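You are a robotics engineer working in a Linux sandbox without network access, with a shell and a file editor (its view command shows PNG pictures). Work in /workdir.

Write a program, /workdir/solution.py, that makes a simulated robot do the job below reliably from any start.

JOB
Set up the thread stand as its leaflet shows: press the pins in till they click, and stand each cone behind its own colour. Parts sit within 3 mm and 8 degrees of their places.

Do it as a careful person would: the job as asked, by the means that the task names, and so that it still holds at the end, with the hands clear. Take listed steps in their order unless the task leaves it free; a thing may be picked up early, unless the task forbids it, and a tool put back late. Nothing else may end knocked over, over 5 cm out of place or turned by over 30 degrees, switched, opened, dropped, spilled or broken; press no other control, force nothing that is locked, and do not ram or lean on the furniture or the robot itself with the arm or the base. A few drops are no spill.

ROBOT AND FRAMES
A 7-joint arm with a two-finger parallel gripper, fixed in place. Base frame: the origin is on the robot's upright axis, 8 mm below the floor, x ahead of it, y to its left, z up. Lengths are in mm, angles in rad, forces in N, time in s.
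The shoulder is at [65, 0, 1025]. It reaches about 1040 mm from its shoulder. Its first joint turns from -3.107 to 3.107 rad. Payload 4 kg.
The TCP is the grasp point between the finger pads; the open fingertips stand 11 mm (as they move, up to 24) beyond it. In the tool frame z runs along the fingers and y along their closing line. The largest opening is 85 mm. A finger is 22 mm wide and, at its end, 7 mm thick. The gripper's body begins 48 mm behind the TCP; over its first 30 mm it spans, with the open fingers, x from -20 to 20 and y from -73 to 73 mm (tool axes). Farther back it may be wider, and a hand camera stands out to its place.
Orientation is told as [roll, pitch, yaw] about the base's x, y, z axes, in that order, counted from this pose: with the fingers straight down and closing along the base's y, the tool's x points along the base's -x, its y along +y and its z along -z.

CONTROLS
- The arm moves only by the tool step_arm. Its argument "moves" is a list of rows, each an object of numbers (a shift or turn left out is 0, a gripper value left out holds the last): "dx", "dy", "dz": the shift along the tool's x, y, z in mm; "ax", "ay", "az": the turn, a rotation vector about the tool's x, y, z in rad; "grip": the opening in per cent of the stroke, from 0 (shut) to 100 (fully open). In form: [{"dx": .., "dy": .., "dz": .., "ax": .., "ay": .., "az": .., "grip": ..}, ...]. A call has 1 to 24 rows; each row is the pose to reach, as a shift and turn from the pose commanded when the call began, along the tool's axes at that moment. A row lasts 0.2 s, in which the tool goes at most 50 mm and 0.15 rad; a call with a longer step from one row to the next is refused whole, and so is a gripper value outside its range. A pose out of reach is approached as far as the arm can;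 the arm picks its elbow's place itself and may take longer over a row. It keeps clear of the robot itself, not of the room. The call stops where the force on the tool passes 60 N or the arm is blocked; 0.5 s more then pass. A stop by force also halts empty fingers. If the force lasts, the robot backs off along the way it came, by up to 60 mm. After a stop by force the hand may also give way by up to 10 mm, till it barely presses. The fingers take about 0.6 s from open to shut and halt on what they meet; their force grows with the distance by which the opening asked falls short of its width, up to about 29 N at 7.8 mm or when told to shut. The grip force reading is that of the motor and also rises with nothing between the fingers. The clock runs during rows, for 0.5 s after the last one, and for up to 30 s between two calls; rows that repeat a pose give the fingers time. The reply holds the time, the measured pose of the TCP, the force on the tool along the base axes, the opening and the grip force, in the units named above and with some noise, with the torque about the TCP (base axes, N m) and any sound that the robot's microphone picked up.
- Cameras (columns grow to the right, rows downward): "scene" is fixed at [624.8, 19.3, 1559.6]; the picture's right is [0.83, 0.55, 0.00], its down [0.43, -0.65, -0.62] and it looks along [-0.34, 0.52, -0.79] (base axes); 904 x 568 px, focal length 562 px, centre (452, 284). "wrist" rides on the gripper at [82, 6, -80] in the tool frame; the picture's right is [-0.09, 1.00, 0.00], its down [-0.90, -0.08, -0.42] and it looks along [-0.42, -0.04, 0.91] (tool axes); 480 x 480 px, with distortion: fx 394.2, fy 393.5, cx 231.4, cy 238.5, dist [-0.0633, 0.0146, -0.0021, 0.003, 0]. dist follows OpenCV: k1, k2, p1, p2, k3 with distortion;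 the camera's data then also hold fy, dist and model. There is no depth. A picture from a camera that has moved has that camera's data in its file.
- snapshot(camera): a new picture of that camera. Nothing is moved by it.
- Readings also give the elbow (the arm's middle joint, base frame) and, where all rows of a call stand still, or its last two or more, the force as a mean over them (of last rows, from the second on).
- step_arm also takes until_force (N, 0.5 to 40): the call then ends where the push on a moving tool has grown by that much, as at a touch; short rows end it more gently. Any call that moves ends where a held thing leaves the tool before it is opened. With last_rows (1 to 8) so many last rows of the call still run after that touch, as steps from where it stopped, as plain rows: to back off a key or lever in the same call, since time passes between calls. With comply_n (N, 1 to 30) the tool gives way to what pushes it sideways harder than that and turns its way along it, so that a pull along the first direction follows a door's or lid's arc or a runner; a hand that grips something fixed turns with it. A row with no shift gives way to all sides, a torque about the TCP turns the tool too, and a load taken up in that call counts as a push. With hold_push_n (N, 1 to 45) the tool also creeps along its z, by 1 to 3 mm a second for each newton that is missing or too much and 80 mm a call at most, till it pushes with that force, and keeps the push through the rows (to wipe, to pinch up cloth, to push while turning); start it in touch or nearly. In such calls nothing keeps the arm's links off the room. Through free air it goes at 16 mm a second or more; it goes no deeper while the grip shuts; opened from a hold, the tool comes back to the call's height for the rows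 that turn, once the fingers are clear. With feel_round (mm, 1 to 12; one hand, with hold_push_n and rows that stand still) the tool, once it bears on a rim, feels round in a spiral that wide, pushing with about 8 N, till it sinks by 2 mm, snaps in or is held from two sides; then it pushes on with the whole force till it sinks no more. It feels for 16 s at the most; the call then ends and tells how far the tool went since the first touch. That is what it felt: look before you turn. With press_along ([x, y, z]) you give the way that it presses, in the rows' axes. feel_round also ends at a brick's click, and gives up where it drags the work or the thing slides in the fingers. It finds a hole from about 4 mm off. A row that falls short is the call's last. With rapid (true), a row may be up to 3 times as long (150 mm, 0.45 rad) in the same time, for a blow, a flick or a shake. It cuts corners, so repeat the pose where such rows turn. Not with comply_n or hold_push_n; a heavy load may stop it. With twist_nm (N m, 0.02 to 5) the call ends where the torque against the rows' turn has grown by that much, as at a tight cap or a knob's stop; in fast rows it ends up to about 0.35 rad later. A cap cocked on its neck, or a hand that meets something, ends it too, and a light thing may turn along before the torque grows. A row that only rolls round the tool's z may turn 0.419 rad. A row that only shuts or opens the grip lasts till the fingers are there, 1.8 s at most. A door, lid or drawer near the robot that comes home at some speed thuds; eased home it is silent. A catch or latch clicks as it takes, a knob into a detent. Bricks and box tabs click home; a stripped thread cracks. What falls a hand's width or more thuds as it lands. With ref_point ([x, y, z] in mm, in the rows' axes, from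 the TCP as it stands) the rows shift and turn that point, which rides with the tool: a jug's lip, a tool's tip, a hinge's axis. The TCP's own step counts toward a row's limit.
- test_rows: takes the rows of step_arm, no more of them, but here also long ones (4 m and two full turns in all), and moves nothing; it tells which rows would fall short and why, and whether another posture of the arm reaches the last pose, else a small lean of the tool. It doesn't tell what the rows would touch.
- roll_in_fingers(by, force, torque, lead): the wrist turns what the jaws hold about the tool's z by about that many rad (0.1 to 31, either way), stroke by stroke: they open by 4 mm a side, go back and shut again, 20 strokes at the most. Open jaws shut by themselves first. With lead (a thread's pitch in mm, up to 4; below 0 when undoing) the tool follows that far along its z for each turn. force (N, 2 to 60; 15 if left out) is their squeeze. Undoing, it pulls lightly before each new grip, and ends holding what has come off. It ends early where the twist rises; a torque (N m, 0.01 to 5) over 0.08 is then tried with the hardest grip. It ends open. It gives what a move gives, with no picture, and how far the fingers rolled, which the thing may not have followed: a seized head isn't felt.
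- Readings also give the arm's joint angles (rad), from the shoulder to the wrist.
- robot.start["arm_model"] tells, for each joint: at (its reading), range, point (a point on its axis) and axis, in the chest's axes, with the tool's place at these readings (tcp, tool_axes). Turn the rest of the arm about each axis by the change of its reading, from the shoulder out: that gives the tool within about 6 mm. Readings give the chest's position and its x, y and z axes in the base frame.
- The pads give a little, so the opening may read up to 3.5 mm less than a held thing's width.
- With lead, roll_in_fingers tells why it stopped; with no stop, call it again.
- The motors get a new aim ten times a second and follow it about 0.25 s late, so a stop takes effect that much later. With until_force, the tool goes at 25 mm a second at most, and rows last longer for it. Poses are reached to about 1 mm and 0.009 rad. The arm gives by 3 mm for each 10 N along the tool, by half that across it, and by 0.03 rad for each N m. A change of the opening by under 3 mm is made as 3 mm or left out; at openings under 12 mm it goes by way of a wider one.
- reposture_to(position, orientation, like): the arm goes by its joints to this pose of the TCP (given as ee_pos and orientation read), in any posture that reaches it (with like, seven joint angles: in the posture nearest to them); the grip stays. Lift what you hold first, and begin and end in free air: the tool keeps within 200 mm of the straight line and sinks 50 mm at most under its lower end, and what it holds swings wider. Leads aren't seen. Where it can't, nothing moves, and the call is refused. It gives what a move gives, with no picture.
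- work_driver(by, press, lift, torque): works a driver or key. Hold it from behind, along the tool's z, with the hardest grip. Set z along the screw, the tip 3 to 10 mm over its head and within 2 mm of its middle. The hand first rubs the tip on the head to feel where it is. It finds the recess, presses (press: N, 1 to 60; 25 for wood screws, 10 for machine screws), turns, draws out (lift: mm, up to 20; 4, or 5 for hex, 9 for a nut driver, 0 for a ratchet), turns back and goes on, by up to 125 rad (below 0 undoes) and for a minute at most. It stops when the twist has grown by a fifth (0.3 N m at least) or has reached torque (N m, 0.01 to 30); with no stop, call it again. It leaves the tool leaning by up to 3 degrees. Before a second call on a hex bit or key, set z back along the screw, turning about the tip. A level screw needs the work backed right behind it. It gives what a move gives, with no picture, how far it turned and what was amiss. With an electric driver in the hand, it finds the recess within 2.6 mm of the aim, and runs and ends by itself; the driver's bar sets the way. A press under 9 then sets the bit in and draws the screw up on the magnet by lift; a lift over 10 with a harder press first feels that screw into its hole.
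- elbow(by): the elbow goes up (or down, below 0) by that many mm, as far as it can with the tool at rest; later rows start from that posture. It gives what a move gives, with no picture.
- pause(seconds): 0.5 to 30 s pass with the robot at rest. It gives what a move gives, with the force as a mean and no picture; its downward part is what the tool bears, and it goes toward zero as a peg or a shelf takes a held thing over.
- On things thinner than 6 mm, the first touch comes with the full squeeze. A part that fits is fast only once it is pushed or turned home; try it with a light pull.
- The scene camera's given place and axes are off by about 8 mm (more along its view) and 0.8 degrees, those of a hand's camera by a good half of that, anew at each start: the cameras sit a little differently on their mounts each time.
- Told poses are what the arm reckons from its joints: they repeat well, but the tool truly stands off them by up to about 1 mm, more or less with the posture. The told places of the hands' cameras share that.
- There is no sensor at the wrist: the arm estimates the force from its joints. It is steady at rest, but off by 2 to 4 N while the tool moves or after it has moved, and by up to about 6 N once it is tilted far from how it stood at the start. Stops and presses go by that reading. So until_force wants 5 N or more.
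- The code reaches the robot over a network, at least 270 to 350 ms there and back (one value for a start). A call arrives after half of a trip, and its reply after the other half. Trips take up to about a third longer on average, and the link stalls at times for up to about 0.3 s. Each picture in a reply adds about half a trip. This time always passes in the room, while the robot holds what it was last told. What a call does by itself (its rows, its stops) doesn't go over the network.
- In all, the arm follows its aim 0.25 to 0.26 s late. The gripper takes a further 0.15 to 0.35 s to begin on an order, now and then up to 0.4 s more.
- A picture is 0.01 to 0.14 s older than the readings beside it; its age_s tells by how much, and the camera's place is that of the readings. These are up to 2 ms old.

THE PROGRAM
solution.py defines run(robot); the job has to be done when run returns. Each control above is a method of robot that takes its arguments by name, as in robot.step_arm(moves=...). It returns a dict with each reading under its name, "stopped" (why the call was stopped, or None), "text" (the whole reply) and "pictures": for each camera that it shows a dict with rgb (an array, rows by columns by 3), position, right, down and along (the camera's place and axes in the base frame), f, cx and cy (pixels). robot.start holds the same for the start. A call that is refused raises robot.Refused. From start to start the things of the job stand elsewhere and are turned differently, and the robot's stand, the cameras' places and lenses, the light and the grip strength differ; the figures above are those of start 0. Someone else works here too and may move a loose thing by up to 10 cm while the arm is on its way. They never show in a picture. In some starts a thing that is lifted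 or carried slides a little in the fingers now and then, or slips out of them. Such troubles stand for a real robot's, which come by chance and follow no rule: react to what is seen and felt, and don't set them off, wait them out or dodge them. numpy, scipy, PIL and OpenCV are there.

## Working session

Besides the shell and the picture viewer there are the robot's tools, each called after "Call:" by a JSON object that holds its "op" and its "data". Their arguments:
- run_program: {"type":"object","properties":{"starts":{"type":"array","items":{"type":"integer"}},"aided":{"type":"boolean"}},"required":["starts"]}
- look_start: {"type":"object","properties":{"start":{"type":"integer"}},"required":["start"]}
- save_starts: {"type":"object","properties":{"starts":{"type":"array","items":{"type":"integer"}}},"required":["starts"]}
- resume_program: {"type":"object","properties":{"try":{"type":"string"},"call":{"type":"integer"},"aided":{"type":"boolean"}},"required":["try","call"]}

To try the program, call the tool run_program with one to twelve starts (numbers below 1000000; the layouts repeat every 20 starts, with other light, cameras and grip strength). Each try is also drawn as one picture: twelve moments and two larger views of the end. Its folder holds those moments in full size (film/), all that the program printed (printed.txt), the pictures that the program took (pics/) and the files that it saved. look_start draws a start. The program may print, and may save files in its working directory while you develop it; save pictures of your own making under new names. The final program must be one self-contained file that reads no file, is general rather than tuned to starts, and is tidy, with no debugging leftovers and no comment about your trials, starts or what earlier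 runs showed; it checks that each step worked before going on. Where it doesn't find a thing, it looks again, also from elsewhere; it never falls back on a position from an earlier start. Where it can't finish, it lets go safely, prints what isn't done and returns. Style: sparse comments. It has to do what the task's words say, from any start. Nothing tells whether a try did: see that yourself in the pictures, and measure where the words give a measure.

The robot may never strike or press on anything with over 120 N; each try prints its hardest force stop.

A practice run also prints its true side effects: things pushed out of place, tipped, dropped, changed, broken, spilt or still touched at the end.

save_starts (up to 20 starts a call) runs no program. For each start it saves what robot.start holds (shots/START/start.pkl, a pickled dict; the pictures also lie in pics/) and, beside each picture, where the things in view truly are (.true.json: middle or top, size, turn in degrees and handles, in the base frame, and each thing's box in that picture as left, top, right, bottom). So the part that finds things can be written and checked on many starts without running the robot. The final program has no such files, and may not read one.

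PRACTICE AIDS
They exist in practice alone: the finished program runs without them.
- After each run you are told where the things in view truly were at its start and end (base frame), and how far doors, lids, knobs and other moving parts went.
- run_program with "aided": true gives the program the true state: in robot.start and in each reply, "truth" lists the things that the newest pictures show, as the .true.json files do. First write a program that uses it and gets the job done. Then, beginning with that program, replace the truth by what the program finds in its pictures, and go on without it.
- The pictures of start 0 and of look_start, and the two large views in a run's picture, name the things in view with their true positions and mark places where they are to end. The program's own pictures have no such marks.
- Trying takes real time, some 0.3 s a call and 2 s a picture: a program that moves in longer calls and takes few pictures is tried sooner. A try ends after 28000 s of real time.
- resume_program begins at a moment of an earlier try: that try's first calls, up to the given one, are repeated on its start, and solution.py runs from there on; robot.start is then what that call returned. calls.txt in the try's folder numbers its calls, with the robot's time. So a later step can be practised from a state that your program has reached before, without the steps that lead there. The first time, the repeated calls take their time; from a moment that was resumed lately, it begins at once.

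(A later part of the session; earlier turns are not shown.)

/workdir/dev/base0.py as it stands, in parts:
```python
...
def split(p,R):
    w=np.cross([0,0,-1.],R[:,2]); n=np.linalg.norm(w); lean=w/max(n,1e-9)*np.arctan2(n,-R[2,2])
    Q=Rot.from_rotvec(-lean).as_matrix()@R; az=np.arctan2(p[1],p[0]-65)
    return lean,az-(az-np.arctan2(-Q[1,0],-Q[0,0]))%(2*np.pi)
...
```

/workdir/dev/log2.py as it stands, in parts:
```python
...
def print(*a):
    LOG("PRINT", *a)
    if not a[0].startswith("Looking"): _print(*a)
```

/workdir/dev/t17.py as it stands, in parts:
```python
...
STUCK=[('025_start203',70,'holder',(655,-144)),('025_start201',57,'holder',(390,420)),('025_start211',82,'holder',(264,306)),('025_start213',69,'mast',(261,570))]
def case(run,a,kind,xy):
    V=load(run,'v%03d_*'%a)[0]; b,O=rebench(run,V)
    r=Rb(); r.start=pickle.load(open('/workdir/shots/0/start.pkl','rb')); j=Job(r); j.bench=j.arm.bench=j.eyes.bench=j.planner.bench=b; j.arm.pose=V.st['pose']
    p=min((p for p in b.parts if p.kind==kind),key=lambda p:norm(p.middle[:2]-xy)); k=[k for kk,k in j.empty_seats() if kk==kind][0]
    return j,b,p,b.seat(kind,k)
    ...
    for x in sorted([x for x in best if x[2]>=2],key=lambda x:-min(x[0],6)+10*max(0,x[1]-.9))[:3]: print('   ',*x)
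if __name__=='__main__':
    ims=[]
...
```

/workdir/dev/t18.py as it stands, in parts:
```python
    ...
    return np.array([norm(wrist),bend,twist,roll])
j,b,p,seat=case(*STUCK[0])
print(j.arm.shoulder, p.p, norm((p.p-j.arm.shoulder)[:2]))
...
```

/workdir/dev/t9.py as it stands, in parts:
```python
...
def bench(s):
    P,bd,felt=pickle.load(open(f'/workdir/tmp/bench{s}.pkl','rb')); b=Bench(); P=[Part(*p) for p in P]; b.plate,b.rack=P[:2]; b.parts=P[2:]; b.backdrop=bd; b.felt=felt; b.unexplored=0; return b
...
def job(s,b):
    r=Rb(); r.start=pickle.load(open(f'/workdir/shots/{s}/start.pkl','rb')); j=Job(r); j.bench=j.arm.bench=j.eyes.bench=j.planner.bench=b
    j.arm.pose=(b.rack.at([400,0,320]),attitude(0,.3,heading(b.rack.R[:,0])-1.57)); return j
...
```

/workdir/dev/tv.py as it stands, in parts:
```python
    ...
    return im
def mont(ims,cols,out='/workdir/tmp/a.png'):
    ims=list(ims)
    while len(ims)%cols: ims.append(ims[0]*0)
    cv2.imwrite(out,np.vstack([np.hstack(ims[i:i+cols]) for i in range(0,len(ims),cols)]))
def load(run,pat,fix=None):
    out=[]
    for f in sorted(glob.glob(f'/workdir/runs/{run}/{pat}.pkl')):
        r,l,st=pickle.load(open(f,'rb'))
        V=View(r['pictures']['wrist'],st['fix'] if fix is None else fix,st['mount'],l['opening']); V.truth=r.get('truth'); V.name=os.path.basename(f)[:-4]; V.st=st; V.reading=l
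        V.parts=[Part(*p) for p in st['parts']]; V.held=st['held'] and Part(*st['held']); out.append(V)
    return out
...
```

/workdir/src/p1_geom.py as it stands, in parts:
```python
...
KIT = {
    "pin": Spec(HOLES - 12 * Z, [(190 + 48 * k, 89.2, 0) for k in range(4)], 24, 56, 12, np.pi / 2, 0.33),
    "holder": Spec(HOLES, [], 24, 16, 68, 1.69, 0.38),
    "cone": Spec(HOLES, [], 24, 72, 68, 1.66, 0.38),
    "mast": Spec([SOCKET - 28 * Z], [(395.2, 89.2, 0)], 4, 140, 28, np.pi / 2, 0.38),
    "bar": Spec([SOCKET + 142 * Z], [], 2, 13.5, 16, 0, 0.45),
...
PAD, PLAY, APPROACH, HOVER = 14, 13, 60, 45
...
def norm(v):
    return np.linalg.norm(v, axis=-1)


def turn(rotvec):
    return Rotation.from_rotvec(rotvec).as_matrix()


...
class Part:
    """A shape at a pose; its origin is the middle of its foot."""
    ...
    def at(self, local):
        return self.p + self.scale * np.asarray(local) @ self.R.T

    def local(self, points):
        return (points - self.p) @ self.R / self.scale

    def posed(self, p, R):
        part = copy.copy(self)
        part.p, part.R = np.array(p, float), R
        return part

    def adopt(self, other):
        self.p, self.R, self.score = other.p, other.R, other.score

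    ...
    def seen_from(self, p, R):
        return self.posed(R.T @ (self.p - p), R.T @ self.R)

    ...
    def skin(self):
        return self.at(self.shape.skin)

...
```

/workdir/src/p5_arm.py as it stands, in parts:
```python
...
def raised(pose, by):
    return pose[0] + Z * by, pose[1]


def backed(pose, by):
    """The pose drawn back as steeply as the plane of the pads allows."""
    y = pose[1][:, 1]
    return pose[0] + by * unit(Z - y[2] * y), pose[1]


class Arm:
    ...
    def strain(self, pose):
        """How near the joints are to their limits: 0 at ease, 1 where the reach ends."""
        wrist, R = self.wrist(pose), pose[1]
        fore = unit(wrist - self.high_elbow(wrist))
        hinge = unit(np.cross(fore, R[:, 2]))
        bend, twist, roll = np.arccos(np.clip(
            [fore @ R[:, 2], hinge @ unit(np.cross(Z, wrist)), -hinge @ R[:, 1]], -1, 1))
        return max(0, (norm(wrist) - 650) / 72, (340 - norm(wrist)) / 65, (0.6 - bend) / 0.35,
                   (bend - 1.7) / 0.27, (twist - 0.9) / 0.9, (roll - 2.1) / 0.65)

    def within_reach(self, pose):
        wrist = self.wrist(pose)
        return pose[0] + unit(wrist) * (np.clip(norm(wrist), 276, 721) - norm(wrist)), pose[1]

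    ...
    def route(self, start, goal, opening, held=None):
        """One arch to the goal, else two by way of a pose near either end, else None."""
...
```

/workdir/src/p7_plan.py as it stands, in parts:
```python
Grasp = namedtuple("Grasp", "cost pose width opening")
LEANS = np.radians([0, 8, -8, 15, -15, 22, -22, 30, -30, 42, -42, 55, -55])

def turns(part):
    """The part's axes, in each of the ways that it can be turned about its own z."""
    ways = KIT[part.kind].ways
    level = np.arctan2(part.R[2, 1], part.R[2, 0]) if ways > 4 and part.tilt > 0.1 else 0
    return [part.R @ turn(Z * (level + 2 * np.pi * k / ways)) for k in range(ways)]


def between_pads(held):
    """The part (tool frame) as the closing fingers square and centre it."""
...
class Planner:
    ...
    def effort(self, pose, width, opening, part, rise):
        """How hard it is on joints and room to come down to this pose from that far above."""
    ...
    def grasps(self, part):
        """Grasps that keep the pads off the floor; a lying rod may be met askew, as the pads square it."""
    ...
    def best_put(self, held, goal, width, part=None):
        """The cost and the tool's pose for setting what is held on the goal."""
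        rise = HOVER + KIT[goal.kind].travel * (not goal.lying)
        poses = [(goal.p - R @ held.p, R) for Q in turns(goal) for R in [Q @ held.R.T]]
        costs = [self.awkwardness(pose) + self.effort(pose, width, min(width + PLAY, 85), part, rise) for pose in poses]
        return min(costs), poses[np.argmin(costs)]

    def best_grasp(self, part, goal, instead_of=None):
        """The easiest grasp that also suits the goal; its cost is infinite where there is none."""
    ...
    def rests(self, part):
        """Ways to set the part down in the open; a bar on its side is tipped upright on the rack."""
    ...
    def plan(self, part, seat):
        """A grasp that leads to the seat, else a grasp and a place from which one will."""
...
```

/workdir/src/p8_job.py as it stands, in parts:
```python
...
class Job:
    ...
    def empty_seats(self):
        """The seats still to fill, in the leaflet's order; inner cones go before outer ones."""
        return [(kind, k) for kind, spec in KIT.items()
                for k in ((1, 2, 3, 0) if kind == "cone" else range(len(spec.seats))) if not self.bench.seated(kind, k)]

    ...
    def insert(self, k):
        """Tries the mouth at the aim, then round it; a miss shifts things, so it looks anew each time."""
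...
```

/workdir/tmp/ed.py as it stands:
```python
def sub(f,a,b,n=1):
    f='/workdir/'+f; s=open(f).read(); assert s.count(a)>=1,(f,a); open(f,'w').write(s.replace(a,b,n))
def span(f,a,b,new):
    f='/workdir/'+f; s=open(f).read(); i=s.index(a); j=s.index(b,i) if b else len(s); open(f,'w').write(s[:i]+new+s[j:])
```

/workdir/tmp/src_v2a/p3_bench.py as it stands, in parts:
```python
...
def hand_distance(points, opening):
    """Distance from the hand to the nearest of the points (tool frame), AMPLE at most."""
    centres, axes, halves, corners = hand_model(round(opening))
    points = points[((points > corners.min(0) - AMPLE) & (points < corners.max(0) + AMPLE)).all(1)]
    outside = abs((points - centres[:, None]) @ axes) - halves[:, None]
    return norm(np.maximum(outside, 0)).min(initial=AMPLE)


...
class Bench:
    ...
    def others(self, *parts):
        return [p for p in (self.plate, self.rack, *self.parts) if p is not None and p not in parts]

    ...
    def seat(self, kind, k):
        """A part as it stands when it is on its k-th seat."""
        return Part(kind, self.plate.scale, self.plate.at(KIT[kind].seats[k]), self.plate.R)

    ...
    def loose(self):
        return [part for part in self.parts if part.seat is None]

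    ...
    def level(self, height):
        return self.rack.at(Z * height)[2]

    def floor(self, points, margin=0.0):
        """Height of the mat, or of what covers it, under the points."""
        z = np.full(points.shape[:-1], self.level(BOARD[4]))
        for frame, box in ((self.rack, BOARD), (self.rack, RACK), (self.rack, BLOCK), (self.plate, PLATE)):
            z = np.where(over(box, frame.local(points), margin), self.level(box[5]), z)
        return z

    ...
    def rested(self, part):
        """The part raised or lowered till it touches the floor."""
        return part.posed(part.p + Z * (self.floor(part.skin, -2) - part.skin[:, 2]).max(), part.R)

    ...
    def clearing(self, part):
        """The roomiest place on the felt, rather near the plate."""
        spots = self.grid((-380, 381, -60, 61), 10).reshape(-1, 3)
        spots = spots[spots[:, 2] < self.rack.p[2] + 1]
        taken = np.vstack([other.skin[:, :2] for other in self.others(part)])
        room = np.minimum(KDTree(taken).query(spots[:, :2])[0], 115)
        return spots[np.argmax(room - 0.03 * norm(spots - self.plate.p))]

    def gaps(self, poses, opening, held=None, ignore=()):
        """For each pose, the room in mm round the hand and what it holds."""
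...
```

```bash
cd /workdir && python - <<'EOF'
import sys; sys.path.insert(0,'/workdir/tmp')
from ed import *
sub('src/p5_arm.py','(norm(wrist) - 650) / 72','(norm(wrist) - 650) / 84')
sub('src/p5_arm.py','(bend - 1.7) / 0.27','(bend - 1.7) / 0.3')
sub('src/p5_arm.py','276, 721)','276, 729)')
sub('src/p7_plan.py','LEANS = np.radians([0, 8, -8, 15, -15, 22, -22, 30, -30, 42, -42, 55, -55])','LEANS = np.radians(np.unique(np.outer((-1, 1), (0, 8, 14, 19, 24, 31, 42, 55))))')
EOF
ls shots | tr '\n' ' '; ls shots/103 shots/103/pics; python -c "
import json; d=json.load(open('/workdir/shots/103/pics/000_scene.true.json')); print(str(d)[:1500])"; ls tmp/bench*
```

```text
0 1 10 100 1001 101 102 103 104 105 106 107 108 109 11 110 111 112 113 114 115 116 117 118 119 12 120 121 122 123 124 125 126 127 128 129 13 130 131 132 133 134 135 136 137 138 139 14 140 141 142 143 144 145 146 147 148 149 15 150 151 152 153 154 155 156 157 158 159 16 17 18 19 2 20 21 22 23 3 35 4 41 5 5015 55 6 61 7 8 9 shots/103:
pics
start.pkl

shots/103/pics:
000_scene.json
000_scene.png
000_scene.true.json
000_wrist.json
000_wrist.png
000_wrist.true.json
{'time_s': 0.0, 'things': [{'name': 'cone holder', 'centre': [414.0, 136.0, 770.0], 'size': [30.0, 30.0, 30.0], 'yaw': 158.0, 'tilt': 0, 'foot_top_z': [756.0, 785.0], 'box': [490, 245, 509, 270]}, {'name': 'pink thread cone', 'centre': [569.0, 599.0, 810.0], 'size': [55.0, 55.0, 108.0], 'yaw': -37.0, 'tilt': 0, 'foot_top_z': [756.0, 864.0], 'box': [281, 480, 335, 549]}, {'name': 'cone holder', 'centre': [652.0, 105.0, 770.0], 'size': [30.0, 30.0, 30.0], 'yaw': -27.0, 'tilt': 0, 'foot_top_z': [756.0, 785.0], 'box': [354, 210, 371, 234]}, {'name': 'teal thread cone', 'centre': [444.0, 491.0, 810.0], 'size': [55.0, 55.0, 108.0], 'yaw': 105.0, 'tilt': 0,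 'foot_top_z': [756.0, 864.0], 'box': [410, 415, 453, 484]}, {'name': 'cone holder', 'centre': [655.0, -144.0, 770.0], 'size': [30.0, 30.0, 30.0], 'yaw': -111.0, 'tilt': 0, 'foot_top_z': [756.0, 785.0], 'box': [390, 118, 403, 139]}, {'name': 'orange thread cone', 'centre': [584.0, 475.0, 810.0], 'size': [55.0, 55.0, 108.0], 'yaw': 14.0, 'tilt': 0, 'foot_top_z': [756.0, 864.0], 'box': [305, 384, 353, 451]}, {'name': 'cone holder', 'centre': [577.0, -73.0, 770.0], 'size': [30.0, 30.0, 30.0], 'yaw': -108.0, 'tilt': 0, 'foot_top_z': [756.0, 785.0], 'box': [421, 148, 437, 169]}, {'name': 'purple thread cone', 'centre': [470.0, 578.0, 810.0], 'size': [55.0, 55.0, 108.0], 'yaw': 2.0, 'tilt': 0, 'foot_top_z': [756.0, 864.0], 'box': [373, 480, 418, 549]}, {'name': 'square mast', 'centre': [626.0, -123.0, 847.0], 'size': [12.0, 12.0, 183.0]
tmp/bench0.pkl
tmp/bench10.pkl
tmp/bench11.pkl
tmp/bench14.pkl
tmp/bench15.pkl
tmp/bench16.pkl
tmp/bench17.pkl
tmp/bench18.pkl
tmp/bench19.pkl
tmp/bench2.pkl
tmp/bench3.pkl
tmp/bench35.pkl
tmp/bench4.pkl
tmp/bench41.pkl
tmp/bench5.pkl
tmp/bench6.pkl
tmp/bench7.pkl
tmp/bench8.pkl
```

```bash
cd /workdir/dev && cat > t19.py <<'EOF'
from tv import *
import json
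def truth(s):
    T={}
    L=[]
    for c in ('scene','wrist'):
        for t in json.load(open(f'/workdir/shots/{s}/pics/000_{c}.true.json'))['things']:
            if not any(o['name']==t['name'] and o['centre']==t['centre'] for o in L): L.append(t)
    return L
if __name__=='__main__':
  for s in range(100,120):
    L=truth(s); base=[t for t in L if 'base' in t['name']]
    st=pickle.load(open(f'/workdir/shots/{s}/start.pkl','rb'))
    if not base: print(s,'nobase',[t['name'] for t in L]); continue
    B=base[0]; R=turn(Z*np.radians(B['yaw'])); c=np.array(B['centre'])
    loc=lambda p:((np.array(p)-c)@R)[:2].round().astype(int).tolist()
    print(s,B['size'],'sh',loc([65,0,0]),' '.join(t['name'].split()[-1][0]+str(loc(t['centre'])).replace(' ','')+(str(int((t['yaw']-B['yaw']+90)%180-90)) if 'bar' in t['name'] else '') for t in sorted(L,key=lambda t:t['name'].split()[-1]) if t['name'].split()[-1] in('holder','cone','bar','mast')))
EOF
python t19.py
```

```text
100 [251.0, 103.0, 43.0] sh [243, -550] b[313,-92]41 c[-333,62] c[-217,-39] c[-200,54] c[-309,-49] h[-32,-114] h[-54,87] h[269,144] h[310,42] m[368,64]
101 [259.0, 106.0, 44.0] sh [134, -491] b[339,40]6 c[-337,86] c[-202,-47] c[-218,80] c[-345,-24] h[-21,150] h[46,115] h[296,147] h[359,-113] m[378,87]
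102 [260.0, 107.0, 44.0] sh [294, -511] b[285,-85]-1 c[-316,76] c[-220,-50] c[-210,95] c[-316,-25] h[444,30] h[134,153] h[344,-128] h[315,52] m[360,100]
103 [266.0, 109.0, 45.0] sh [245, -466] b[247,-123]-66 c[-336,59] c[-233,-70] c[-212,69] c[-319,-41] h[121,-112] h[160,124] h[409,119] h[336,43] m[387,91]
104 [252.0, 104.0, 43.0] sh [221, -572] b[302,-78]16 c[-310,64] c[-182,-35] c[-185,67] c[-312,-21] h[40,-154] h[213,25] h[419,4] h[366,-143] m[378,58]
105 [257.0, 106.0, 44.0] sh [179, -526] b[333,-126]-24 c[-335,58] c[-198,-61] c[-195,70] c[-315,-48] h[-83,-105] h[163,128] h[305,-51] h[377,-27] m[380,56]
106 [254.0, 105.0, 43.0] sh [292, -475] b[289,41]2 c[-312,72] c[-196,-26] c[-219,70] c[-316,-28] h[-41,-96] h[122,-150] h[345,-99] h[336,-16] m[394,88]
107 [269.0, 110.0, 46.0] sh [199, -549] b[353,-95]-40 c[-340,80] c[-233,-61] c[-211,59] c[-347,-36] h[-74,-139] h[139,-91] h[315,36] h[416,-42] m[393,85]
108 nobase ['cone holder', 'pink thread cone', 'cone holder', 'teal thread cone', 'cone holder', 'orange thread cone', 'cone holder', 'purple thread cone', 'square mast', 'guide bar', 'cone pin', 'cone pin', 'cone pin', 'cone pin']
109 [258.0, 106.0, 44.0] sh [171, -595] b[267,-83]-15 c[-331,69] c[-202,-66] c[-212,47] c[-328,-39] h[-49,-108] h[214,-133] h[286,-22] h[403,46] m[377,87]
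110 nobase ['cone holder', 'pink thread cone', 'cone holder', 'teal thread cone', 'cone holder', 'orange thread cone', 'cone holder', 'purple thread cone', 'square mast', 'guide bar', 'cone pin', 'cone pin', 'cone pin', 'cone pin']
111 [254.0, 105.0, 43.0] sh [139, -516] b[395,-77]-49 c[-306,58] c[-207,-14] c[-199,62] c[-318,-23] h[49,140] h[118,-149] h[298,-50] h[421,124] m[369,58]
112 nobase ['cone holder', 'pink thread cone', 'cone holder', 'teal thread cone', 'cone holder', 'orange thread cone', 'cone holder', 'purple thread cone', 'square mast', 'guide bar', 'cone pin', 'cone pin', 'cone pin', 'cone pin']
113 [256.0, 105.0, 44.0] sh [198, -487] b[335,-87]-22 c[-357,59] c[-209,-49] c[-202,61] c[-312,-34] h[162,17] h[144,-79] h[315,127] h[372,27] m[374,85]
114 [253.0, 104.0, 43.0] sh [162, -532] b[348,-81]-36 c[-316,41] c[-183,-50] c[-202,70] c[-317,-36] h[111,154] h[104,-90] h[392,-3] h[324,-148] m[372,60]
115 [250.0, 103.0, 43.0] sh [183, -488] b[419,-61]-85 c[-365,70] c[-209,-29] c[-205,58] c[-326,-35] h[-4,155] h[115,145] h[358,141] h[315,7] m[338,80]
116 [254.0, 104.0, 43.0] sh [221, -589] b[328,-120]-72 c[-328,70] c[-214,-47] c[-212,52] c[-306,-41] h[88,-129] h[46,110] h[420,-19] h[360,36] m[372,85]
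117 nobase ['cone holder', 'pink thread cone', 'cone holder', 'teal thread cone', 'cone holder', 'orange thread cone', 'cone holder', 'purple thread cone', 'square mast', 'guide bar', 'cone pin', 'cone pin', 'cone pin', 'cone pin']
118 [267.0, 110.0, 45.0] sh [280, -478] b[362,-92]-9 c[-330,63] c[-177,-43] c[-216,62] c[-354,-52] h[105,121] h[189,153] h[344,-1] h[323,-122] m[391,86]
119 [261.0, 107.0, 44.0] sh [292, -503] b[249,-62]-76 c[-299,84] c[-220,-8] c[-221,76] c[-340,-10] h[250,129] h[-1,122] h[410,-93] h[328,132] m[382,85]
```

```bash
cd /workdir/dev && cat > mc.py <<'EOF'
from t9 import *
from t17 import why
BEN=[0,2,3,4,5,6,7,8,10,11,14,15,16,17,18,19,41]
ORDER=list(KIT)
def stage(b,kind,n):
    for kk in ORDER[:ORDER.index(kind)+1]:
        ps=[p for p in b.parts if p.kind==kk]
        ks=[1,2,3,0] if kk=='cone' else list(range(len(KIT[kk].seats)))
        for p,k in list(zip(ps,ks))[:(n if kk==kind else 9)]:
            p.adopt(b.seat(kk,k)); p.seat=k
def clear(b,p,q,gap=4):
    cloud=np.vstack([b.backdrop]+[o.skin for o in b.others(p)])
    f=b.floor(q.skin,2)
    return KDTree(cloud[:,:2]).query(q.skin[:,:2])[0].min()>gap and f.max()<b.level(1) and not any(norm((o.middle-q.middle)[:2])<25 for o in b.parts if o is not p)
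def trial(j,p,k):
    b=j.bench;A=j.arm; seat=b.seat(p.kind,k)
    try: g,rest=j.planner.plan(p,seat)
    except Trouble as e: return 'NOPLAN'
    if not A.route(A.pose,backed(g.pose,60),g.opening): return 'NOROUTE1'
    held=between_pads(p.seen_from(*g.pose)); b.parts.remove(p)
    c,pp=j.planner.best_put(held,rest or seat,g.width)
    r2=A.route(backed(g.pose,45),raised(pp,45 if rest else KIT[p.kind].travel+45),g.width,held)
    b.parts.append(p)
    return ('rest' if rest else 'ok') if r2 else 'NOROUTE2'
if __name__=='__main__':
    seed=int(sys.argv[1]); rng=np.random.default_rng(seed); C=Counter(); t0=time.time(); fails=[]
    while time.time()-t0<float(sys.argv[2]):
        s=rng.choice(BEN); b=bench(s); j=job(s,b)
        kind=rng.choice(sys.argv[3].split(','))
        ps=[p for p in b.parts if p.kind==kind]
        if len(ps)<len(KIT[kind].seats): continue
        rng.shuffle(b.parts); n=rng.integers(len(ps)); stage(b,kind,len(ps)-1 if kind!='cone' else n)
        p=[p for p in b.loose() if p.kind==kind][0]
        for _ in range(100):
            if kind=='holder': xy=b.rack.at([rng.uniform(-90,470),rng.uniform(-165,165),0])
            elif kind=='bar': xy=b.rack.at([rng.uniform(230,460),rng.uniform(-150,60),0])
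            else: a=rng.uniform(0,6.3); xy=p.p+rng.uniform(60,100)*np.array([np.cos(a),np.sin(a),0])
            q=b.rested(p.posed(xy,turn(Z*rng.uniform(0,6.3))))
            if clear(b,p,q): break
        else: continue
        p.adopt(q); k=[k for kk,k in j.empty_seats() if kk==kind][0]
        r=trial(j,p,k); C[kind,r]+=1
        if r[0]=='N':
            near=sorted((round(norm((o.middle-p.middle)[:2])),o.kind) for o in b.parts if o is not p)[:2]
            print(r,s,kind,b.rack.local(p.middle).round(),'reach %.0f'%norm((p.p-j.arm.shoulder)[:2]),near,'leaf %.0f'%KDTree(b.backdrop).query(p.middle)[0],flush=True)
            fails.append((s,[(o.kind,o.scale,o.p,o.R,o.seat) for o in b.parts],b.parts.index(p),k))
    print(sorted(C.items())); pickle.dump(fails,open(f'/workdir/tmp/mcfail{seed}.pkl','wb'))
EOF
export OMP_NUM_THREADS=1; (python mc.py 1 400 holder > ../tmp/mc1.txt 2>&1 &  python mc.py 2 400 pin,cone,mast,bar > ../tmp/mc2.txt 2>&1; wait); cat ../tmp/mc1.txt ../tmp/mc2.txt | sed 's/np.str_//g'
```

```text
NOROUTE2 6 holder [429. 119.  15.] reach 599 [(28, 'mast'), (136, 'bar')] leaf 159
NOPLAN 2 holder [372.  55.  15.] reach 570 [(45, 'mast'), (158, 'bar')] leaf 190
NOPLAN 7 holder [429. 127.  15.] reach 715 [(51, 'mast'), (231, 'bar')] leaf 150
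NOPLAN 0 holder [372.  56.  15.] reach 613 [(26, 'mast'), (150, 'bar')] leaf 205
[((('holder'), 'NOPLAN'), 3), ((('holder'), 'NOROUTE2'), 1), ((('holder'), 'ok'), 283)]
NOPLAN 16 pin [403. 126.  40.] reach 727 [(36, 'mast'), (87, 'holder')] leaf 135
NOPLAN 41 bar [261.  51.   7.] reach 561 [(167, 'cone'), (167, 'holder')] leaf 163
[((('bar'), 'NOPLAN'), 1), ((('bar'), 'ok'), 319), ((('cone'), 'ok'), 286), ((('mast'), 'ok'), 278), ((('pin'), 'NOPLAN'), 1), ((('pin'), 'ok'), 302)]
```

```bash
cd /workdir/dev && cat > mc2.py <<'EOF'
from mc import *
def fails(seed):
    for s,P,i,k in pickle.load(open(f'/workdir/tmp/mcfail{seed}.pkl','rb')):
        b=bench(s); b.parts=[]
        for kind,sc,p,R,seat in P:
            o=Part(kind,sc,p,R); o.seat=seat; b.parts.append(o)
        yield s,job(s,b),b,b.parts[i],k
if __name__=='__main__':
  for seed in sys.argv[1:]:
    for s,j,b,p,k in fails(seed):
        print('==',s,trial(j,p,k),'mast',[b.rack.local(o.p).round() for o in b.parts if o.kind=='mast']); why(j,p)
EOF
OMP_NUM_THREADS=1 python mc2.py 1 2
```

```text
== 6 NOROUTE2 mast [array([420.,  90.,  -1.])]
holder [429. 119.  15.] [-0.  0.  1.] {' gap0': 300, ' strain gap0': 128, ' strain': 22, '': 4}
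    6.4 0.94 7.5 25 40 [-0.23 -0.33 -0.91]
    6.4 0.94 4.0 25 33 [-0.23 -0.33 -0.91]
    3.6 0.76 7.6 26 41 [-0.31 -0.26 -0.91]
== 2 NOPLAN mast [array([374., 101.,  -0.])]
holder [372.  55.  15.] [-0.  0.  1.] {' gap0': 142, ' strain gap0': 115, ' strain': 11}
    4.7 1.02 3.8 26 34 [-0.03  0.24 -0.97]
    1.9 0.8 8.3 26 41 [ 0.12  0.3  -0.95]
    1.9 0.8 4.8 26 34 [ 0.12  0.3  -0.95]
== 7 NOPLAN mast [array([395.,  90.,   0.])]
holder [429. 127.  15.] [-0.  0.  1.] {' strain gap0': 239, ' gap0': 274, ' strain': 128, ' strain gap1': 11, ' gap1': 12}
    6.0 1.03 7.7 27 42 [-0.14  0.01 -0.99]
    5.8 1.03 4.2 27 35 [-0.14  0.01 -0.99]
    5.2 1.15 7.7 27 42 [-0.24  0.02 -0.97]
== 0 NOPLAN mast [array([398.,  67.,   1.])]
holder [372.  56.  15.] [ 0. -0.  1.] {' strain gap0': 133, ' gap0': 115}
    0.0 0.51 7.7 25 40 [-0.51 -0.09 -0.86]
    0.0 0.51 4.2 25 33 [-0.51 -0.09 -0.86]
    0.0 0.32 7.8 25 40 [-0.4  -0.07 -0.91]
== 16 NOPLAN mast [array([395.,  89.,   0.])]
pin [403. 126.  40.] [-0.  0.  1.] {' strain': 147, ' strain gap0': 306, ' gap0': 246, ' strain gap1': 21}
    5.7 1.0 3.8 9 17 [-0.76  0.31 -0.57]
    5.7 1.0 3.8 9 17 [-0.76  0.31 -0.57]
    7.3 1.19 3.8 9 17 [ 0.81 -0.1  -0.57]
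== 41 NOPLAN mast [array([ 0., 39., 18.])]
bar [261.  51.   7.] [0. 0. 1.] {' gap0': 34, ' gap1': 26, 'self gap0': 4}
    0.0 0.57 3.8 13 21 [ 0.82 -0.02 -0.57]
    -0.2 0 3.9 17 25 [-0.41  0.01 -0.91]
    -0.2 0.15 3.9 17 25 [-0.41  0.01 -0.91]
```

```bash
cd /workdir/dev && cat > t20.py <<'EOF'
from t17 import *
for c in STUCK:
    j,b,p,seat=case(*c); P=j.planner; t=time.time()
    try: g,r=P.plan(p,seat); print(c,'OK',g.cost,r and r.R[:,2]); continue
    except Trouble as e: print(c,e,time.time()-t)
    print(' clearing',b.rack.local(b.clearing(p)),'shoulder',b.rack.local(j.arm.shoulder))
    for r in P.rests(p):
        print('  ',(r.R[:,2]@b.rack.R).round(1),'onward %.1f'%P.best_grasp(r,seat,p).cost,'to rest %.1f'%P.best_grasp(p,r).cost)
EOF
OMP_NUM_THREADS=1 python t20.py
```

```text
('025_start203', 70, 'holder', (655, -144)) OK 3.5326528184431636 None
('025_start201', 57, 'holder', (390, 420)) the hand cannot get at the holder 31.34274673461914
 clearing [380. -60.   0.] shoulder [ 139.07 -513.76  284.98]
   [ 1.   0.  -0.1] onward inf to rest 3.3
   [ 0.7  0.7 -0.1] onward inf to rest 3.2
   [ 0.   1.  -0.1] onward inf to rest 3.2
   [-0.7  0.7 -0.1] onward inf to rest 3.2
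   [-1.   0.  -0.1] onward inf to rest 3.2
   [-0.7 -0.7 -0.1] onward inf to rest 3.2
   [-0.  -1.  -0.1] onward inf to rest 3.2
   [ 0.7 -0.7 -0.1] onward inf to rest 3.2
   [0. 0. 1.] onward 0.8 to rest inf
('025_start211', 82, 'holder', (264, 306)) the hand cannot get at the holder 30.16095542907715
 clearing [250. -60.   0.] shoulder [ 151.58 -547.41  302.82]
   [ 1.   0.  -0.1] onward inf to rest 0.6
   [ 0.7  0.7 -0.1] onward inf to rest 1.3
   [ 0.   1.  -0.1] onward inf to rest 3.2
   [-0.7  0.7 -0.1] onward inf to rest 0.7
   [-1.   0.  -0.1] onward inf to rest 0.6
   [-0.7 -0.7 -0.1] onward inf to rest 0.6
   [-0.  -1.  -0.1] onward inf to rest 0.7
   [ 0.7 -0.7 -0.1] onward inf to rest 0.6
   [0. 0. 1.] onward 0.8 to rest inf
('025_start213', 69, 'mast', (261, 570)) the hand cannot get at the mast 6.785750150680542
 clearing [-260.    0.    0.] shoulder [ 209.56 -515.78  303.28]
   [ 1. -0.  0.] onward 4.2 to rest inf
   [0.7 0.7 0. ] onward 4.1 to rest inf
   [0. 1. 0.] onward 7.8 to rest inf
   [-0.7  0.7  0. ] onward inf to rest inf
   [-1.  0.  0.] onward 5.9 to rest inf
   [-0.7 -0.7  0. ] onward 3.8 to rest inf
   [-0. -1.  0.] onward 3.6 to rest inf
   [ 0.7 -0.7  0. ] onward 4.2 to rest inf
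```

```bash
cd /workdir/dev && cat > t21.py <<'EOF'
from t17 import *
from t18 import terms
j,b,p,seat=case(*STUCK[2]); P=j.planner; A=j.arm
print([(o.kind,o.seat,b.rack.local(o.p).round()) for o in b.parts], b.rack.local(seat.p))
r=P.rests(p)[0]; seen=set()
for g in sorted(P.grasps(r),key=lambda g:g.cost):
    met=r.seen_from(*g.pose); held=between_pads(met); key=tuple(np.r_[held.p, 50 * held.R[:, 2]].round())
    e=P.effort(*g[1:],p,APPROACH)
    if key in seen or e==np.inf: continue
    seen.add(key)
    poses=[(seat.p - R @ held.p, R) for Q in turns(seat) for R in [Q @ held.R.T]]
    L=[(max(A.strain(q),A.strain(backed(q,113))),b.gaps([q],g.width,ignore=[p])[0],b.gaps([backed(q,h) for h in (0,12,25,40,60)],g.width+13,ignore=[p]).min()) for q in poses]
    L=np.array(L); i=np.argmax(np.minimum(L[:,1],L[:,2])-100*(L[:,0]>.95))
    print('%.1f'%e,held.p.round(),held.R[:,2].round(2),'hd %.1f'%hand_distance(met.skin,g.opening),L[i])
EOF
sed -i 's/^j,b,p,seat=case(\*STUCK\[0\])/if __name__!="__main__": raise_=1\nj,b,p,seat=case(*STUCK[0])/' t18.py; python - <<'EOF'
s=open('/workdir/dev/t18.py').read(); i=s.index('if __name__'); open('/workdir/dev/t18.py','w').write(s[:i])
EOF
OMP_NUM_THREADS=1 python t21.py
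```

```text
[('mast', None, array([391.,  64.,  -1.])), ('cone', None, array([-327.,   59.,    0.])), ('cone', None, array([-341.,  -28.,   -0.])), ('cone', None, array([-222.,  -18.,    0.])), ('cone', None, array([-214.,   64.,   -0.])), ('bar', None, array([418., -81.,   0.])), ('pin', 0, array([-99., -13.,   6.])), ('pin', 1, array([-33., -14.,   6.])), ('pin', 2, array([ 33., -13.,   6.])), ('pin', 3, array([ 99., -13.,   6.])), ('holder', 0, array([-99., -13.,  18.])), ('holder', None, array([43., 94., 15.])), ('holder', 1, array([-33., -14.,  18.])), ('holder', None, array([  88., -150.,    7.]))] [ 32.85 -13.53  18.  ]
0.0 [15. -0. 12.] [-0.99  0.    0.12] hd 6.9 [   0.91 -350.25 -350.25]
0.0 [-15.   0.  12.] [ 0.99 -0.    0.12] hd 6.9 [   0.89 -237.25 -237.25]
0.2 [14. -0. 10.] [-0.97  0.    0.26] hd 6.6 [   0.9  -435.53 -435.53]
0.2 [15. -0. 14.] [-1.    0.   -0.02] hd 7.1 [   0.92 -282.02 -282.02]
0.2 [-14.   0.  10.] [ 0.97 -0.    0.26] hd 6.6 [   1.31 -356.53 -356.53]
0.2 [-15.   0.  14.] [ 1.   -0.   -0.02] hd 7.1 [   0.8 -165.2 -165.2]
0.8 [14. -0.  9.] [-0.93  0.    0.36] hd 6.3 [   0.9  -492.63 -492.63]
0.8 [15. -0. 16.] [-0.99  0.   -0.12] hd 7.1 [   0.62 -241.28 -241.28]
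0.8 [-14.   0.   9.] [ 0.93 -0.    0.36] hd 6.3 [   1.29 -492.63 -492.63]
0.8 [-15.   0.  16.] [ 0.99 -0.   -0.12] hd 7.1 [   0.81 -122.51 -122.51]
1.8 [13. -0.  8.] [-0.9   0.    0.44] hd 6.2 [   1.2  -600.67 -600.67]
1.9 [14. -0. 17.] [-0.98  0.   -0.21] hd 7.1 [   0.62 -204.22 -204.22]
1.8 [-13.   0.   8.] [ 0.9  -0.    0.44] hd 6.2 [   1.31 -600.67 -600.67]
1.8 [-14.   0.  17.] [ 0.98 -0.   -0.21] hd 7.1 [  0.73 -17.64 -17.64]
2.1 [13. -0.  7.] [-0.86  0.    0.51] hd 6.1 [   1.5  -703.15 -703.15]
2.1 [-13.   0.   7.] [ 0.86 -0.    0.51] hd 6.1 [   1.5  -703.15 -703.15]
2.3 [14. -0. 19.] [-0.96  0.   -0.3 ] hd 6.9 [   0.61 -164.85 -164.85]
2.1 [-14.   0.  19.] [ 0.96 -0.   -0.3 ] hd 6.9 [0.95 0.   0.  ]
0.0 [20. -0. 12.] [-0.99  0.    0.12] hd 7.6 [   0.91 -327.65 -327.65]
0.0 [-20.   0.  12.] [ 0.99 -0.    0.12] hd 7.6 [   0.89 -214.65 -214.65]
0.6 [20. -0.  9.] [-0.97  0.    0.26] hd 7.6 [   0.9  -412.94 -412.94]
0.6 [20. -0. 14.] [-1.    0.   -0.02] hd 7.6 [   0.92 -259.43 -259.43]
0.6 [-20.   0.   9.] [ 0.97 -0.    0.26] hd 7.6 [   1.31 -333.93 -333.93]
0.6 [-20.   0.  14.] [ 1.   -0.   -0.02] hd 7.6 [   0.8 -142.6 -142.6]
2.1 [12. -0.  6.] [-0.79  0.    0.61] hd 6.0 [   1.92 -835.48 -835.48]
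2.3 [-12.   0.   6.] [ 0.79 -0.    0.61] hd 6.0 [   1.92 -835.48 -835.48]
2.4 [13. -0. 21.] [-0.91  0.   -0.41] hd 6.6 [   0.6  -106.09 -106.09]
2.1 [-13.   0.  21.] [ 0.91 -0.   -0.41] hd 6.6 [0.63 0.   0.  ]
1.8 [19. -0.  7.] [-0.93  0.    0.36] hd 7.6 [   0.9  -470.03 -470.03]
1.8 [20. -0. 17.] [-0.99  0.   -0.12] hd 7.6 [   0.62 -218.68 -218.68]
1.8 [-19.   0.   7.] [ 0.93 -0.    0.36] hd 7.6 [   1.28 -470.03 -470.03]
1.8 [-20.   0.  17.] [ 0.99 -0.   -0.12] hd 7.6 [  0.8  -99.91 -99.91]
2.1 [18. -0.  6.] [-0.9   0.    0.44] hd 7.6 [   1.2  -578.33 -578.33]
2.2 [20. -0. 19.] [-0.98  0.   -0.21] hd 7.6 [   0.62 -181.87 -181.87]
2.1 [-18.   0.   6.] [ 0.9  -0.    0.44] hd 7.6 [   1.31 -578.33 -578.33]
2.1 [-20.   0.  19.] [ 0.98 -0.   -0.21] hd 7.6 [0.72 0.   0.  ]
2.1 [18. -0.  5.] [-0.86  0.    0.51] hd 7.6 [   1.5  -680.88 -680.88]
2.1 [-18.   0.   5.] [ 0.86 -0.    0.51] hd 7.6 [   1.5  -680.88 -680.88]
2.3 [19. -0. 21.] [-0.96  0.   -0.3 ] hd 7.6 [   0.61 -142.57 -142.57]
2.1 [-19.   0.  21.] [ 0.96 -0.   -0.3 ] hd 7.6 [0.94 0.   0.  ]
2.7 [-11.   0.   4.] [ 0.66 -0.    0.75] hd 6.0 [    2.53 -1012.68 -1012.68]
2.6 [11. -0. 24.] [-0.82  0.   -0.58] hd 6.1 [ 0.56 -6.91 -6.91]
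2.1 [17. -0.  3.] [-0.79  0.    0.61] hd 7.6 [   1.92 -813.21 -813.21]
2.3 [-17.   0.   3.] [ 0.79 -0.    0.61] hd 7.6 [   1.92 -813.21 -813.21]
2.4 [18. -0. 24.] [-0.91  0.   -0.41] hd 7.6 [  0.6  -83.81 -83.81]
2.1 [-18.   0.  24.] [ 0.91 -0.   -0.41] hd 7.6 [0.63 0.   0.  ]
2.1 [-15.   0.  14.] [ 0.99 -0.    0.12] hd 7.0 [   0.91 -240.39 -240.39]
2.1 [15. -0. 14.] [-0.99  0.    0.12] hd 7.0 [   0.9  -353.24 -353.24]
2.8 [14. -0. 18.] [-1.    0.   -0.02] hd 6.5 [   0.91 -285.2  -285.2 ]
2.8 [-14.   0.  18.] [ 1.   -0.   -0.02] hd 6.5 [   0.79 -168.49 -168.49]
2.1 [-15.   0.  13.] [ 0.97 -0.    0.26] hd 6.6 [   1.3 -363.7 -363.7]
2.1 [15. -0. 13.] [-0.97  0.    0.26] hd 6.6 [   0.89 -438.18 -438.18]
3.0 [15. -0. 13.] [-0.93  0.    0.36] hd 6.4 [   0.91 -499.99 -499.99]
2.3 [-14.   0.  20.] [ 0.99 -0.   -0.12] hd 5.9 [  0.71 -58.58 -58.58]
2.1 [-15.   0.  13.] [ 0.93 -0.    0.36] hd 6.4 [   1.28 -499.99 -499.99]
2.1 [14. -0. 20.] [-0.99  0.   -0.12] hd 5.9 [   0.94 -245.06 -245.06]
2.5 [15. -0. 12.] [-0.9   0.    0.44] hd 6.2 [   1.21 -608.1  -608.1 ]
2.1 [-13.   0.  22.] [ 0.98 -0.   -0.21] hd 5.6 [  0.72 -21.85 -21.85]
2.1 [-15.   0.  12.] [ 0.9  -0.    0.44] hd 6.2 [   1.31 -608.1  -608.1 ]
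2.1 [13. -0. 22.] [-0.98  0.   -0.21] hd 5.6 [   0.61 -208.46 -208.46]
0.0 [ 8. -0. 13.] [-0.99  0.    0.12] hd 7.5 [   0.91 -375.1  -375.1 ]
0.0 [-8.  0. 13.] [ 0.99 -0.    0.12] hd 7.5 [   0.88 -262.1  -262.1 ]
2.3 [15. -0. 11.] [-0.86  0.    0.52] hd 6.1 [   1.51 -710.37 -710.37]
2.1 [-12.   0.  23.] [ 0.96 -0.   -0.29] hd 5.9 [0.95 0.   0.  ]
2.1 [-15.   0.  11.] [ 0.86 -0.    0.52] hd 6.1 [   1.51 -710.37 -710.37]
2.1 [12. -0. 23.] [-0.96  0.   -0.29] hd 5.9 [   0.6  -169.28 -169.28]
2.7 [-15.   0.   0.] [ 0.66 -0.    0.75] hd 6.5 [   2.54 -990.4  -990.4 ]
2.6 [15. -0. 27.] [-0.82  0.   -0.58] hd 7.6 [0.2 0.  0. ]
0.0 [ 8. -0. 12.] [-0.97  0.    0.26] hd 7.5 [   0.9  -460.39 -460.39]
0.0 [ 8. -0. 14.] [-1.    0.   -0.02] hd 7.5 [   0.92 -306.88 -306.88]
0.0 [-8.  0. 12.] [ 0.97 -0.    0.26] hd 7.5 [   1.3  -381.38 -381.38]
0.0 [-8.  0. 14.] [ 1.   -0.   -0.02] hd 7.5 [   0.8  -190.05 -190.05]
0.2 [ 8. -0. 11.] [-0.93  0.    0.36] hd 7.5 [   0.9  -517.48 -517.48]
0.2 [ 8. -0. 15.] [-0.99  0.   -0.12] hd 7.5 [   0.62 -266.13 -266.13]
0.2 [-8.  0. 11.] [ 0.93 -0.    0.36] hd 7.5 [   1.29 -517.48 -517.48]
0.2 [-8.  0. 15.] [ 0.99 -0.   -0.12] hd 7.5 [   0.81 -147.36 -147.36]
0.6 [ 8. -0. 10.] [-0.9   0.    0.44] hd 7.5 [   1.2  -625.52 -625.52]
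0.6 [ 8. -0. 16.] [-0.98  0.   -0.21] hd 7.5 [   0.62 -229.07 -229.07]
0.6 [-8.  0. 10.] [ 0.9  -0.    0.44] hd 7.5 [   1.32 -625.52 -625.52]
0.6 [-8.  0. 16.] [ 0.98 -0.   -0.21] hd 7.5 [  0.73 -42.49 -42.49]
2.3 [15. -0. 10.] [-0.79  0.    0.62] hd 5.9 [   1.93 -842.26 -842.26]
2.1 [-10.   0.  25.] [ 0.91 -0.   -0.41] hd 5.9 [ 0.76 -0.78  0.  ]
2.1 [-15.   0.  10.] [ 0.79 -0.    0.62] hd 5.9 [   1.93 -842.26 -842.26]
2.8 [ 9. -0. 26.] [-0.67  0.   -0.75] hd 6.3 [ 0.9  -1.42  0.  ]
2.1 [10. -0. 25.] [-0.91  0.   -0.41] hd 5.9 [   0.59 -110.69 -110.69]
1.2 [ 7. -0. 10.] [-0.86  0.    0.51] hd 7.5 [   1.5 -727.8 -727.8]
1.3 [-7.  0. 10.] [ 0.86 -0.    0.51] hd 7.5 [   1.5 -727.8 -727.8]
1.4 [ 8. -0. 17.] [-0.96  0.   -0.3 ] hd 7.5 [   0.62 -189.5  -189.5 ]
1.2 [-8.  0. 17.] [ 0.96 -0.   -0.3 ] hd 7.5 [  0.73 -19.84 -18.26]
2.1 [-20.   0.  14.] [ 0.99 -0.    0.12] hd 6.8 [   0.91 -218.12 -218.12]
2.1 [20. -0. 14.] [-0.99  0.    0.12] hd 6.8 [   0.9  -330.96 -330.96]
2.7 [20. -0. 18.] [-1.    0.   -0.02] hd 6.5 [   0.91 -262.93 -262.93]
2.7 [-20.   0.  18.] [ 1.   -0.   -0.02] hd 6.5 [   0.79 -146.22 -146.22]
2.1 [-20.   0.  13.] [ 0.97 -0.    0.26] hd 6.5 [   1.31 -341.43 -341.43]
2.1 [20. -0. 13.] [-0.97  0.    0.26] hd 6.5 [   0.89 -393.88 -393.88]
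3.0 [20. -0. 11.] [-0.93  0.    0.36] hd 6.3 [   0.91 -477.72 -477.72]
2.3 [-19.   0.  21.] [ 0.99 -0.   -0.12] hd 6.2 [  0.7 -36.3 -36.3]
2.1 [-20.   0.  11.] [ 0.93 -0.    0.36] hd 6.3 [   1.28 -477.72 -477.72]
2.1 [19. -0. 21.] [-0.99  0.   -0.12] hd 6.2 [   0.94 -222.79 -222.79]
2.1 [ 7. -0.  9.] [-0.79  0.    0.61] hd 7.5 [   1.92 -859.9  -859.9 ]
2.3 [-7.  0.  9.] [ 0.79 -0.    0.61] hd 7.5 [   1.92 -859.9  -859.9 ]
2.4 [ 8. -0. 18.] [-0.91  0.   -0.41] hd 7.5 [   0.61 -130.51 -130.51]
2.1 [-8.  0. 18.] [ 0.91 -0.   -0.41] hd 7.5 [  0.68 -22.53 -20.34]
2.5 [20. -0. 10.] [-0.9   0.    0.44] hd 6.1 [   1.21 -585.83 -585.83]
2.1 [-18.   0.  23.] [ 0.98 -0.   -0.21] hd 6.1 [0.71 0.   0.  ]
2.1 [-20.   0.  10.] [ 0.9  -0.    0.44] hd 6.1 [   1.3  -585.83 -585.83]
2.1 [18. -0. 23.] [-0.98  0.   -0.21] hd 6.1 [   0.6  -186.19 -186.19]
2.3 [20. -0.  9.] [-0.86  0.    0.52] hd 6.0 [   1.51 -688.1  -688.1 ]
2.1 [-17.   0.  26.] [ 0.96 -0.   -0.29] hd 6.0 [0.94 0.   0.  ]
2.8 [12. -0. 30.] [-0.67  0.   -0.75] hd 7.6 [0. 0. 0.]
2.1 [-20.   0.   9.] [ 0.86 -0.    0.52] hd 6.0 [   1.51 -688.1  -688.1 ]
2.1 [17. -0. 26.] [-0.96  0.   -0.29] hd 6.0 [   0.6  -147.01 -147.01]
2.1 [-14.   0.   8.] [ 0.66 -0.    0.76] hd 5.7 [    2.55 -1018.66 -1018.66]
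2.2 [ 7. -0. 27.] [-0.82  0.   -0.57] hd 5.7 [  0.55 -11.73 -11.73]
0.6 [ -0. -14.  14.] [0. 1. 0.] hd 7.4 [   0.92 -145.24 -155.15]
2.8 [14. -0. 17.] [-1.    0.   -0.02] hd 3.2 [   0.91 -285.15 -285.15]
2.8 [-14.   0.  17.] [ 1.   -0.   -0.02] hd 3.2 [   0.79 -168.44 -168.44]
2.8 [ -0. -14.  15.] [0. 1. 0.] hd 7.2 [   0.89 -145.24 -155.15]
2.3 [20. -0.  7.] [-0.79  0.    0.62] hd 5.9 [   1.93 -819.99 -819.99]
2.1 [-15.   0.  28.] [ 0.91 -0.   -0.41] hd 6.2 [0.75 0.   0.  ]
2.1 [-8.  0. 14.] [ 0.99 -0.    0.12] hd 7.2 [   0.9  -264.89 -264.89]
2.1 [-20.   0.   7.] [ 0.79 -0.    0.62] hd 5.9 [   1.93 -819.99 -819.99]
2.1 [ 8. -0. 14.] [-0.99  0.    0.12] hd 7.2 [   0.9  -377.73 -377.73]
2.1 [15. -0. 28.] [-0.91  0.   -0.41] hd 6.2 [  0.59 -88.41 -88.41]
2.7 [-6.  0.  8.] [ 0.66 -0.    0.75] hd 7.5 [    2.53 -1037.11 -1037.11]
2.6 [ 6. -0. 19.] [-0.82  0.   -0.58] hd 7.5 [  0.57 -31.34 -31.34]
2.8 [ 8. -0. 17.] [-1.    0.   -0.02] hd 6.9 [   0.92 -309.7  -309.7 ]
2.8 [-8.  0. 17.] [ 1.   -0.   -0.02] hd 6.9 [   0.79 -192.99 -192.99]
2.1 [-9.  0. 14.] [ 0.97 -0.    0.26] hd 6.9 [   1.3 -388.2 -388.2]
2.1 [ 9. -0. 14.] [-0.97  0.    0.26] hd 6.9 [   0.89 -462.68 -462.68]
2.1 [  1. -14.  16.] [ 0.  1. -0.] hd 7.1 [   0.83 -145.24 -155.15]
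3.0 [ 9. -0. 14.] [-0.93  0.    0.36] hd 6.6 [   0.91 -524.49 -524.49]
2.3 [-8.  0. 18.] [ 0.99 -0.   -0.12] hd 6.6 [   0.8  -150.84 -150.84]
2.1 [-9.  0. 14.] [ 0.93 -0.    0.36] hd 6.6 [   1.29 -524.49 -524.49]
2.1 [ 8. -0. 18.] [-0.99  0.   -0.12] hd 6.6 [   0.94 -269.56 -269.56]
2.5 [ 9. -0. 14.] [-0.9   0.    0.44] hd 6.5 [   1.21 -632.61 -632.61]
2.1 [-7.  0. 20.] [ 0.98 -0.   -0.21] hd 6.5 [  0.72 -46.35 -46.35]
2.1 [-9.  0. 14.] [ 0.9  -0.    0.44] hd 6.5 [   1.32 -632.61 -632.61]
2.1 [ 7. -0. 20.] [-0.98  0.   -0.21] hd 6.5 [   0.61 -232.96 -232.96]
2.7 [ 0. 14. 14.] [-0. -1.  0.] hd 7.3 [   0.77 -145.25 -155.15]
2.8 [ 0. 14. 15.] [-0. -1.  0.] hd 7.2 [   0.89 -145.24 -155.15]
2.3 [ 9. -0. 14.] [-0.86  0.    0.52] hd 6.3 [   1.51 -734.88 -734.88]
2.1 [-6.  0. 21.] [ 0.96 -0.   -0.29] hd 6.4 [  0.73 -22.09 -20.54]
2.1 [-9.  0. 14.] [ 0.86 -0.    0.52] hd 6.3 [   1.51 -734.88 -734.88]
2.1 [ 6. -0. 21.] [-0.96  0.   -0.29] hd 6.4 [   0.61 -193.79 -193.79]
2.1 [  2. -14.  17.] [ 0.  1. -0.] hd 7.0 [   0.89 -145.24 -155.15]
2.2 [18. -0.  4.] [-0.66  0.    0.76] hd 5.8 [   2.55 -996.38 -996.38]
2.1 [-18.   0.   4.] [ 0.66 -0.    0.76] hd 5.8 [   2.55 -996.38 -996.38]
2.2 [12. -0. 31.] [-0.82  0.   -0.57] hd 6.7 [0.19 0.   0.  ]
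2.2 [ 4. -0. 29.] [-0.67  0.   -0.74] hd 5.7 [ 0.9  -3.98 -0.37]
2.3 [ 9. -0. 13.] [-0.79  0.    0.62] hd 6.1 [   1.93 -866.77 -866.77]
2.1 [-5.  0. 22.] [ 0.91 -0.   -0.41] hd 6.4 [  0.73 -25.08 -22.91]
2.1 [-9.  0. 13.] [ 0.79 -0.    0.62] hd 6.1 [   1.93 -866.77 -866.77]
2.1 [ 5. -0. 22.] [-0.91  0.   -0.41] hd 6.4 [   0.6 -135.2 -135.2]
2.8 [ 5. -0. 21.] [-0.67  0.   -0.75] hd 7.5 [  0.92 -25.28 -21.3 ]
0.6 [ -8. -14.  14.] [0. 1. 0.] hd 7.4 [   0.92 -145.24 -155.15]
0.6 [  8. -14.  14.] [0. 1. 0.] hd 7.4 [   0.92 -145.24 -155.15]
2.2 [ -8. -14.  13.] [0. 1. 0.] hd 7.3 [   0.78 -145.25 -155.15]
2.3 [  8. -14.  16.] [0. 1. 0.] hd 7.3 [   0.77 -145.24 -155.15]
2.1 [ -8. -14.  16.] [ 0.  1. -0.] hd 7.3 [   0.75 -145.25 -155.15]
2.1 [  8. -14.  13.] [ 0.  1. -0.] hd 7.3 [   0.76 -145.25 -155.15]
2.8 [  7. -14.  17.] [0. 1. 0.] hd 7.2 [   0.89 -145.24 -155.15]
2.2 [ 8. -0. 27.] [-0.82  0.   -0.57] hd 2.3 [  0.55 -11.58 -11.58]
2.1 [-17.   0.  25.] [ 0.96 -0.   -0.29] hd 2.4 [0.94 0.   0.  ]
2.1 [17. -0. 25.] [-0.96  0.   -0.29] hd 2.4 [   0.6  -146.93 -146.93]
2.1 [ -7. -14.  17.] [0. 1. 0.] hd 7.2 [   0.93 -145.24 -155.15]
2.1 [ -7. -14.  18.] [ 0.  1. -0.] hd 7.1 [   0.82 -145.24 -155.15]
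2.1 [-10.   0.  12.] [ 0.66 -0.    0.76] hd 6.0 [    2.54 -1043.19 -1043.19]
2.2 [ 3. -0. 23.] [-0.82  0.   -0.57] hd 6.7 [  0.56 -36.26 -36.26]
2.3 [19. -0.  7.] [-0.79  0.    0.62] hd 2.7 [   1.93 -819.88 -819.88]
2.1 [-19.   0.   7.] [ 0.79 -0.    0.62] hd 2.7 [   1.93 -819.88 -819.88]
2.1 [ -6. -14.  20.] [ 0.  1. -0.] hd 7.1 [   0.72 -145.24 -155.15]
2.8 [ 8. 14. 13.] [-0. -1.  0.] hd 7.3 [   0.78 -145.25 -155.15]
2.7 [-8. 14. 16.] [-0. -1.  0.] hd 7.3 [   0.77 -145.24 -155.15]
2.2 [ 7. -0. 33.] [-0.67  0.   -0.74] hd 6.6 [0.13 0.   0.  ]
2.8 [-7. 14. 17.] [-0. -1.  0.] hd 7.2 [   0.89 -145.24 -155.15]
2.1 [ -5. -14.  21.] [ 0.  1. -0.] hd 7.0 [   0.88 -145.24 -155.15]
2.2 [ 0. -0. 24.] [-0.67  0.   -0.74] hd 6.7 [  0.92 -28.13 -24.16]
2.2 [ 8. -0. 33.] [-0.67  0.   -0.74] hd 3.3 [0.13 0.   0.  ]
2.2 [ 1. -0. 24.] [-0.67  0.   -0.74] hd 3.3 [  0.92 -27.93 -23.97]
```

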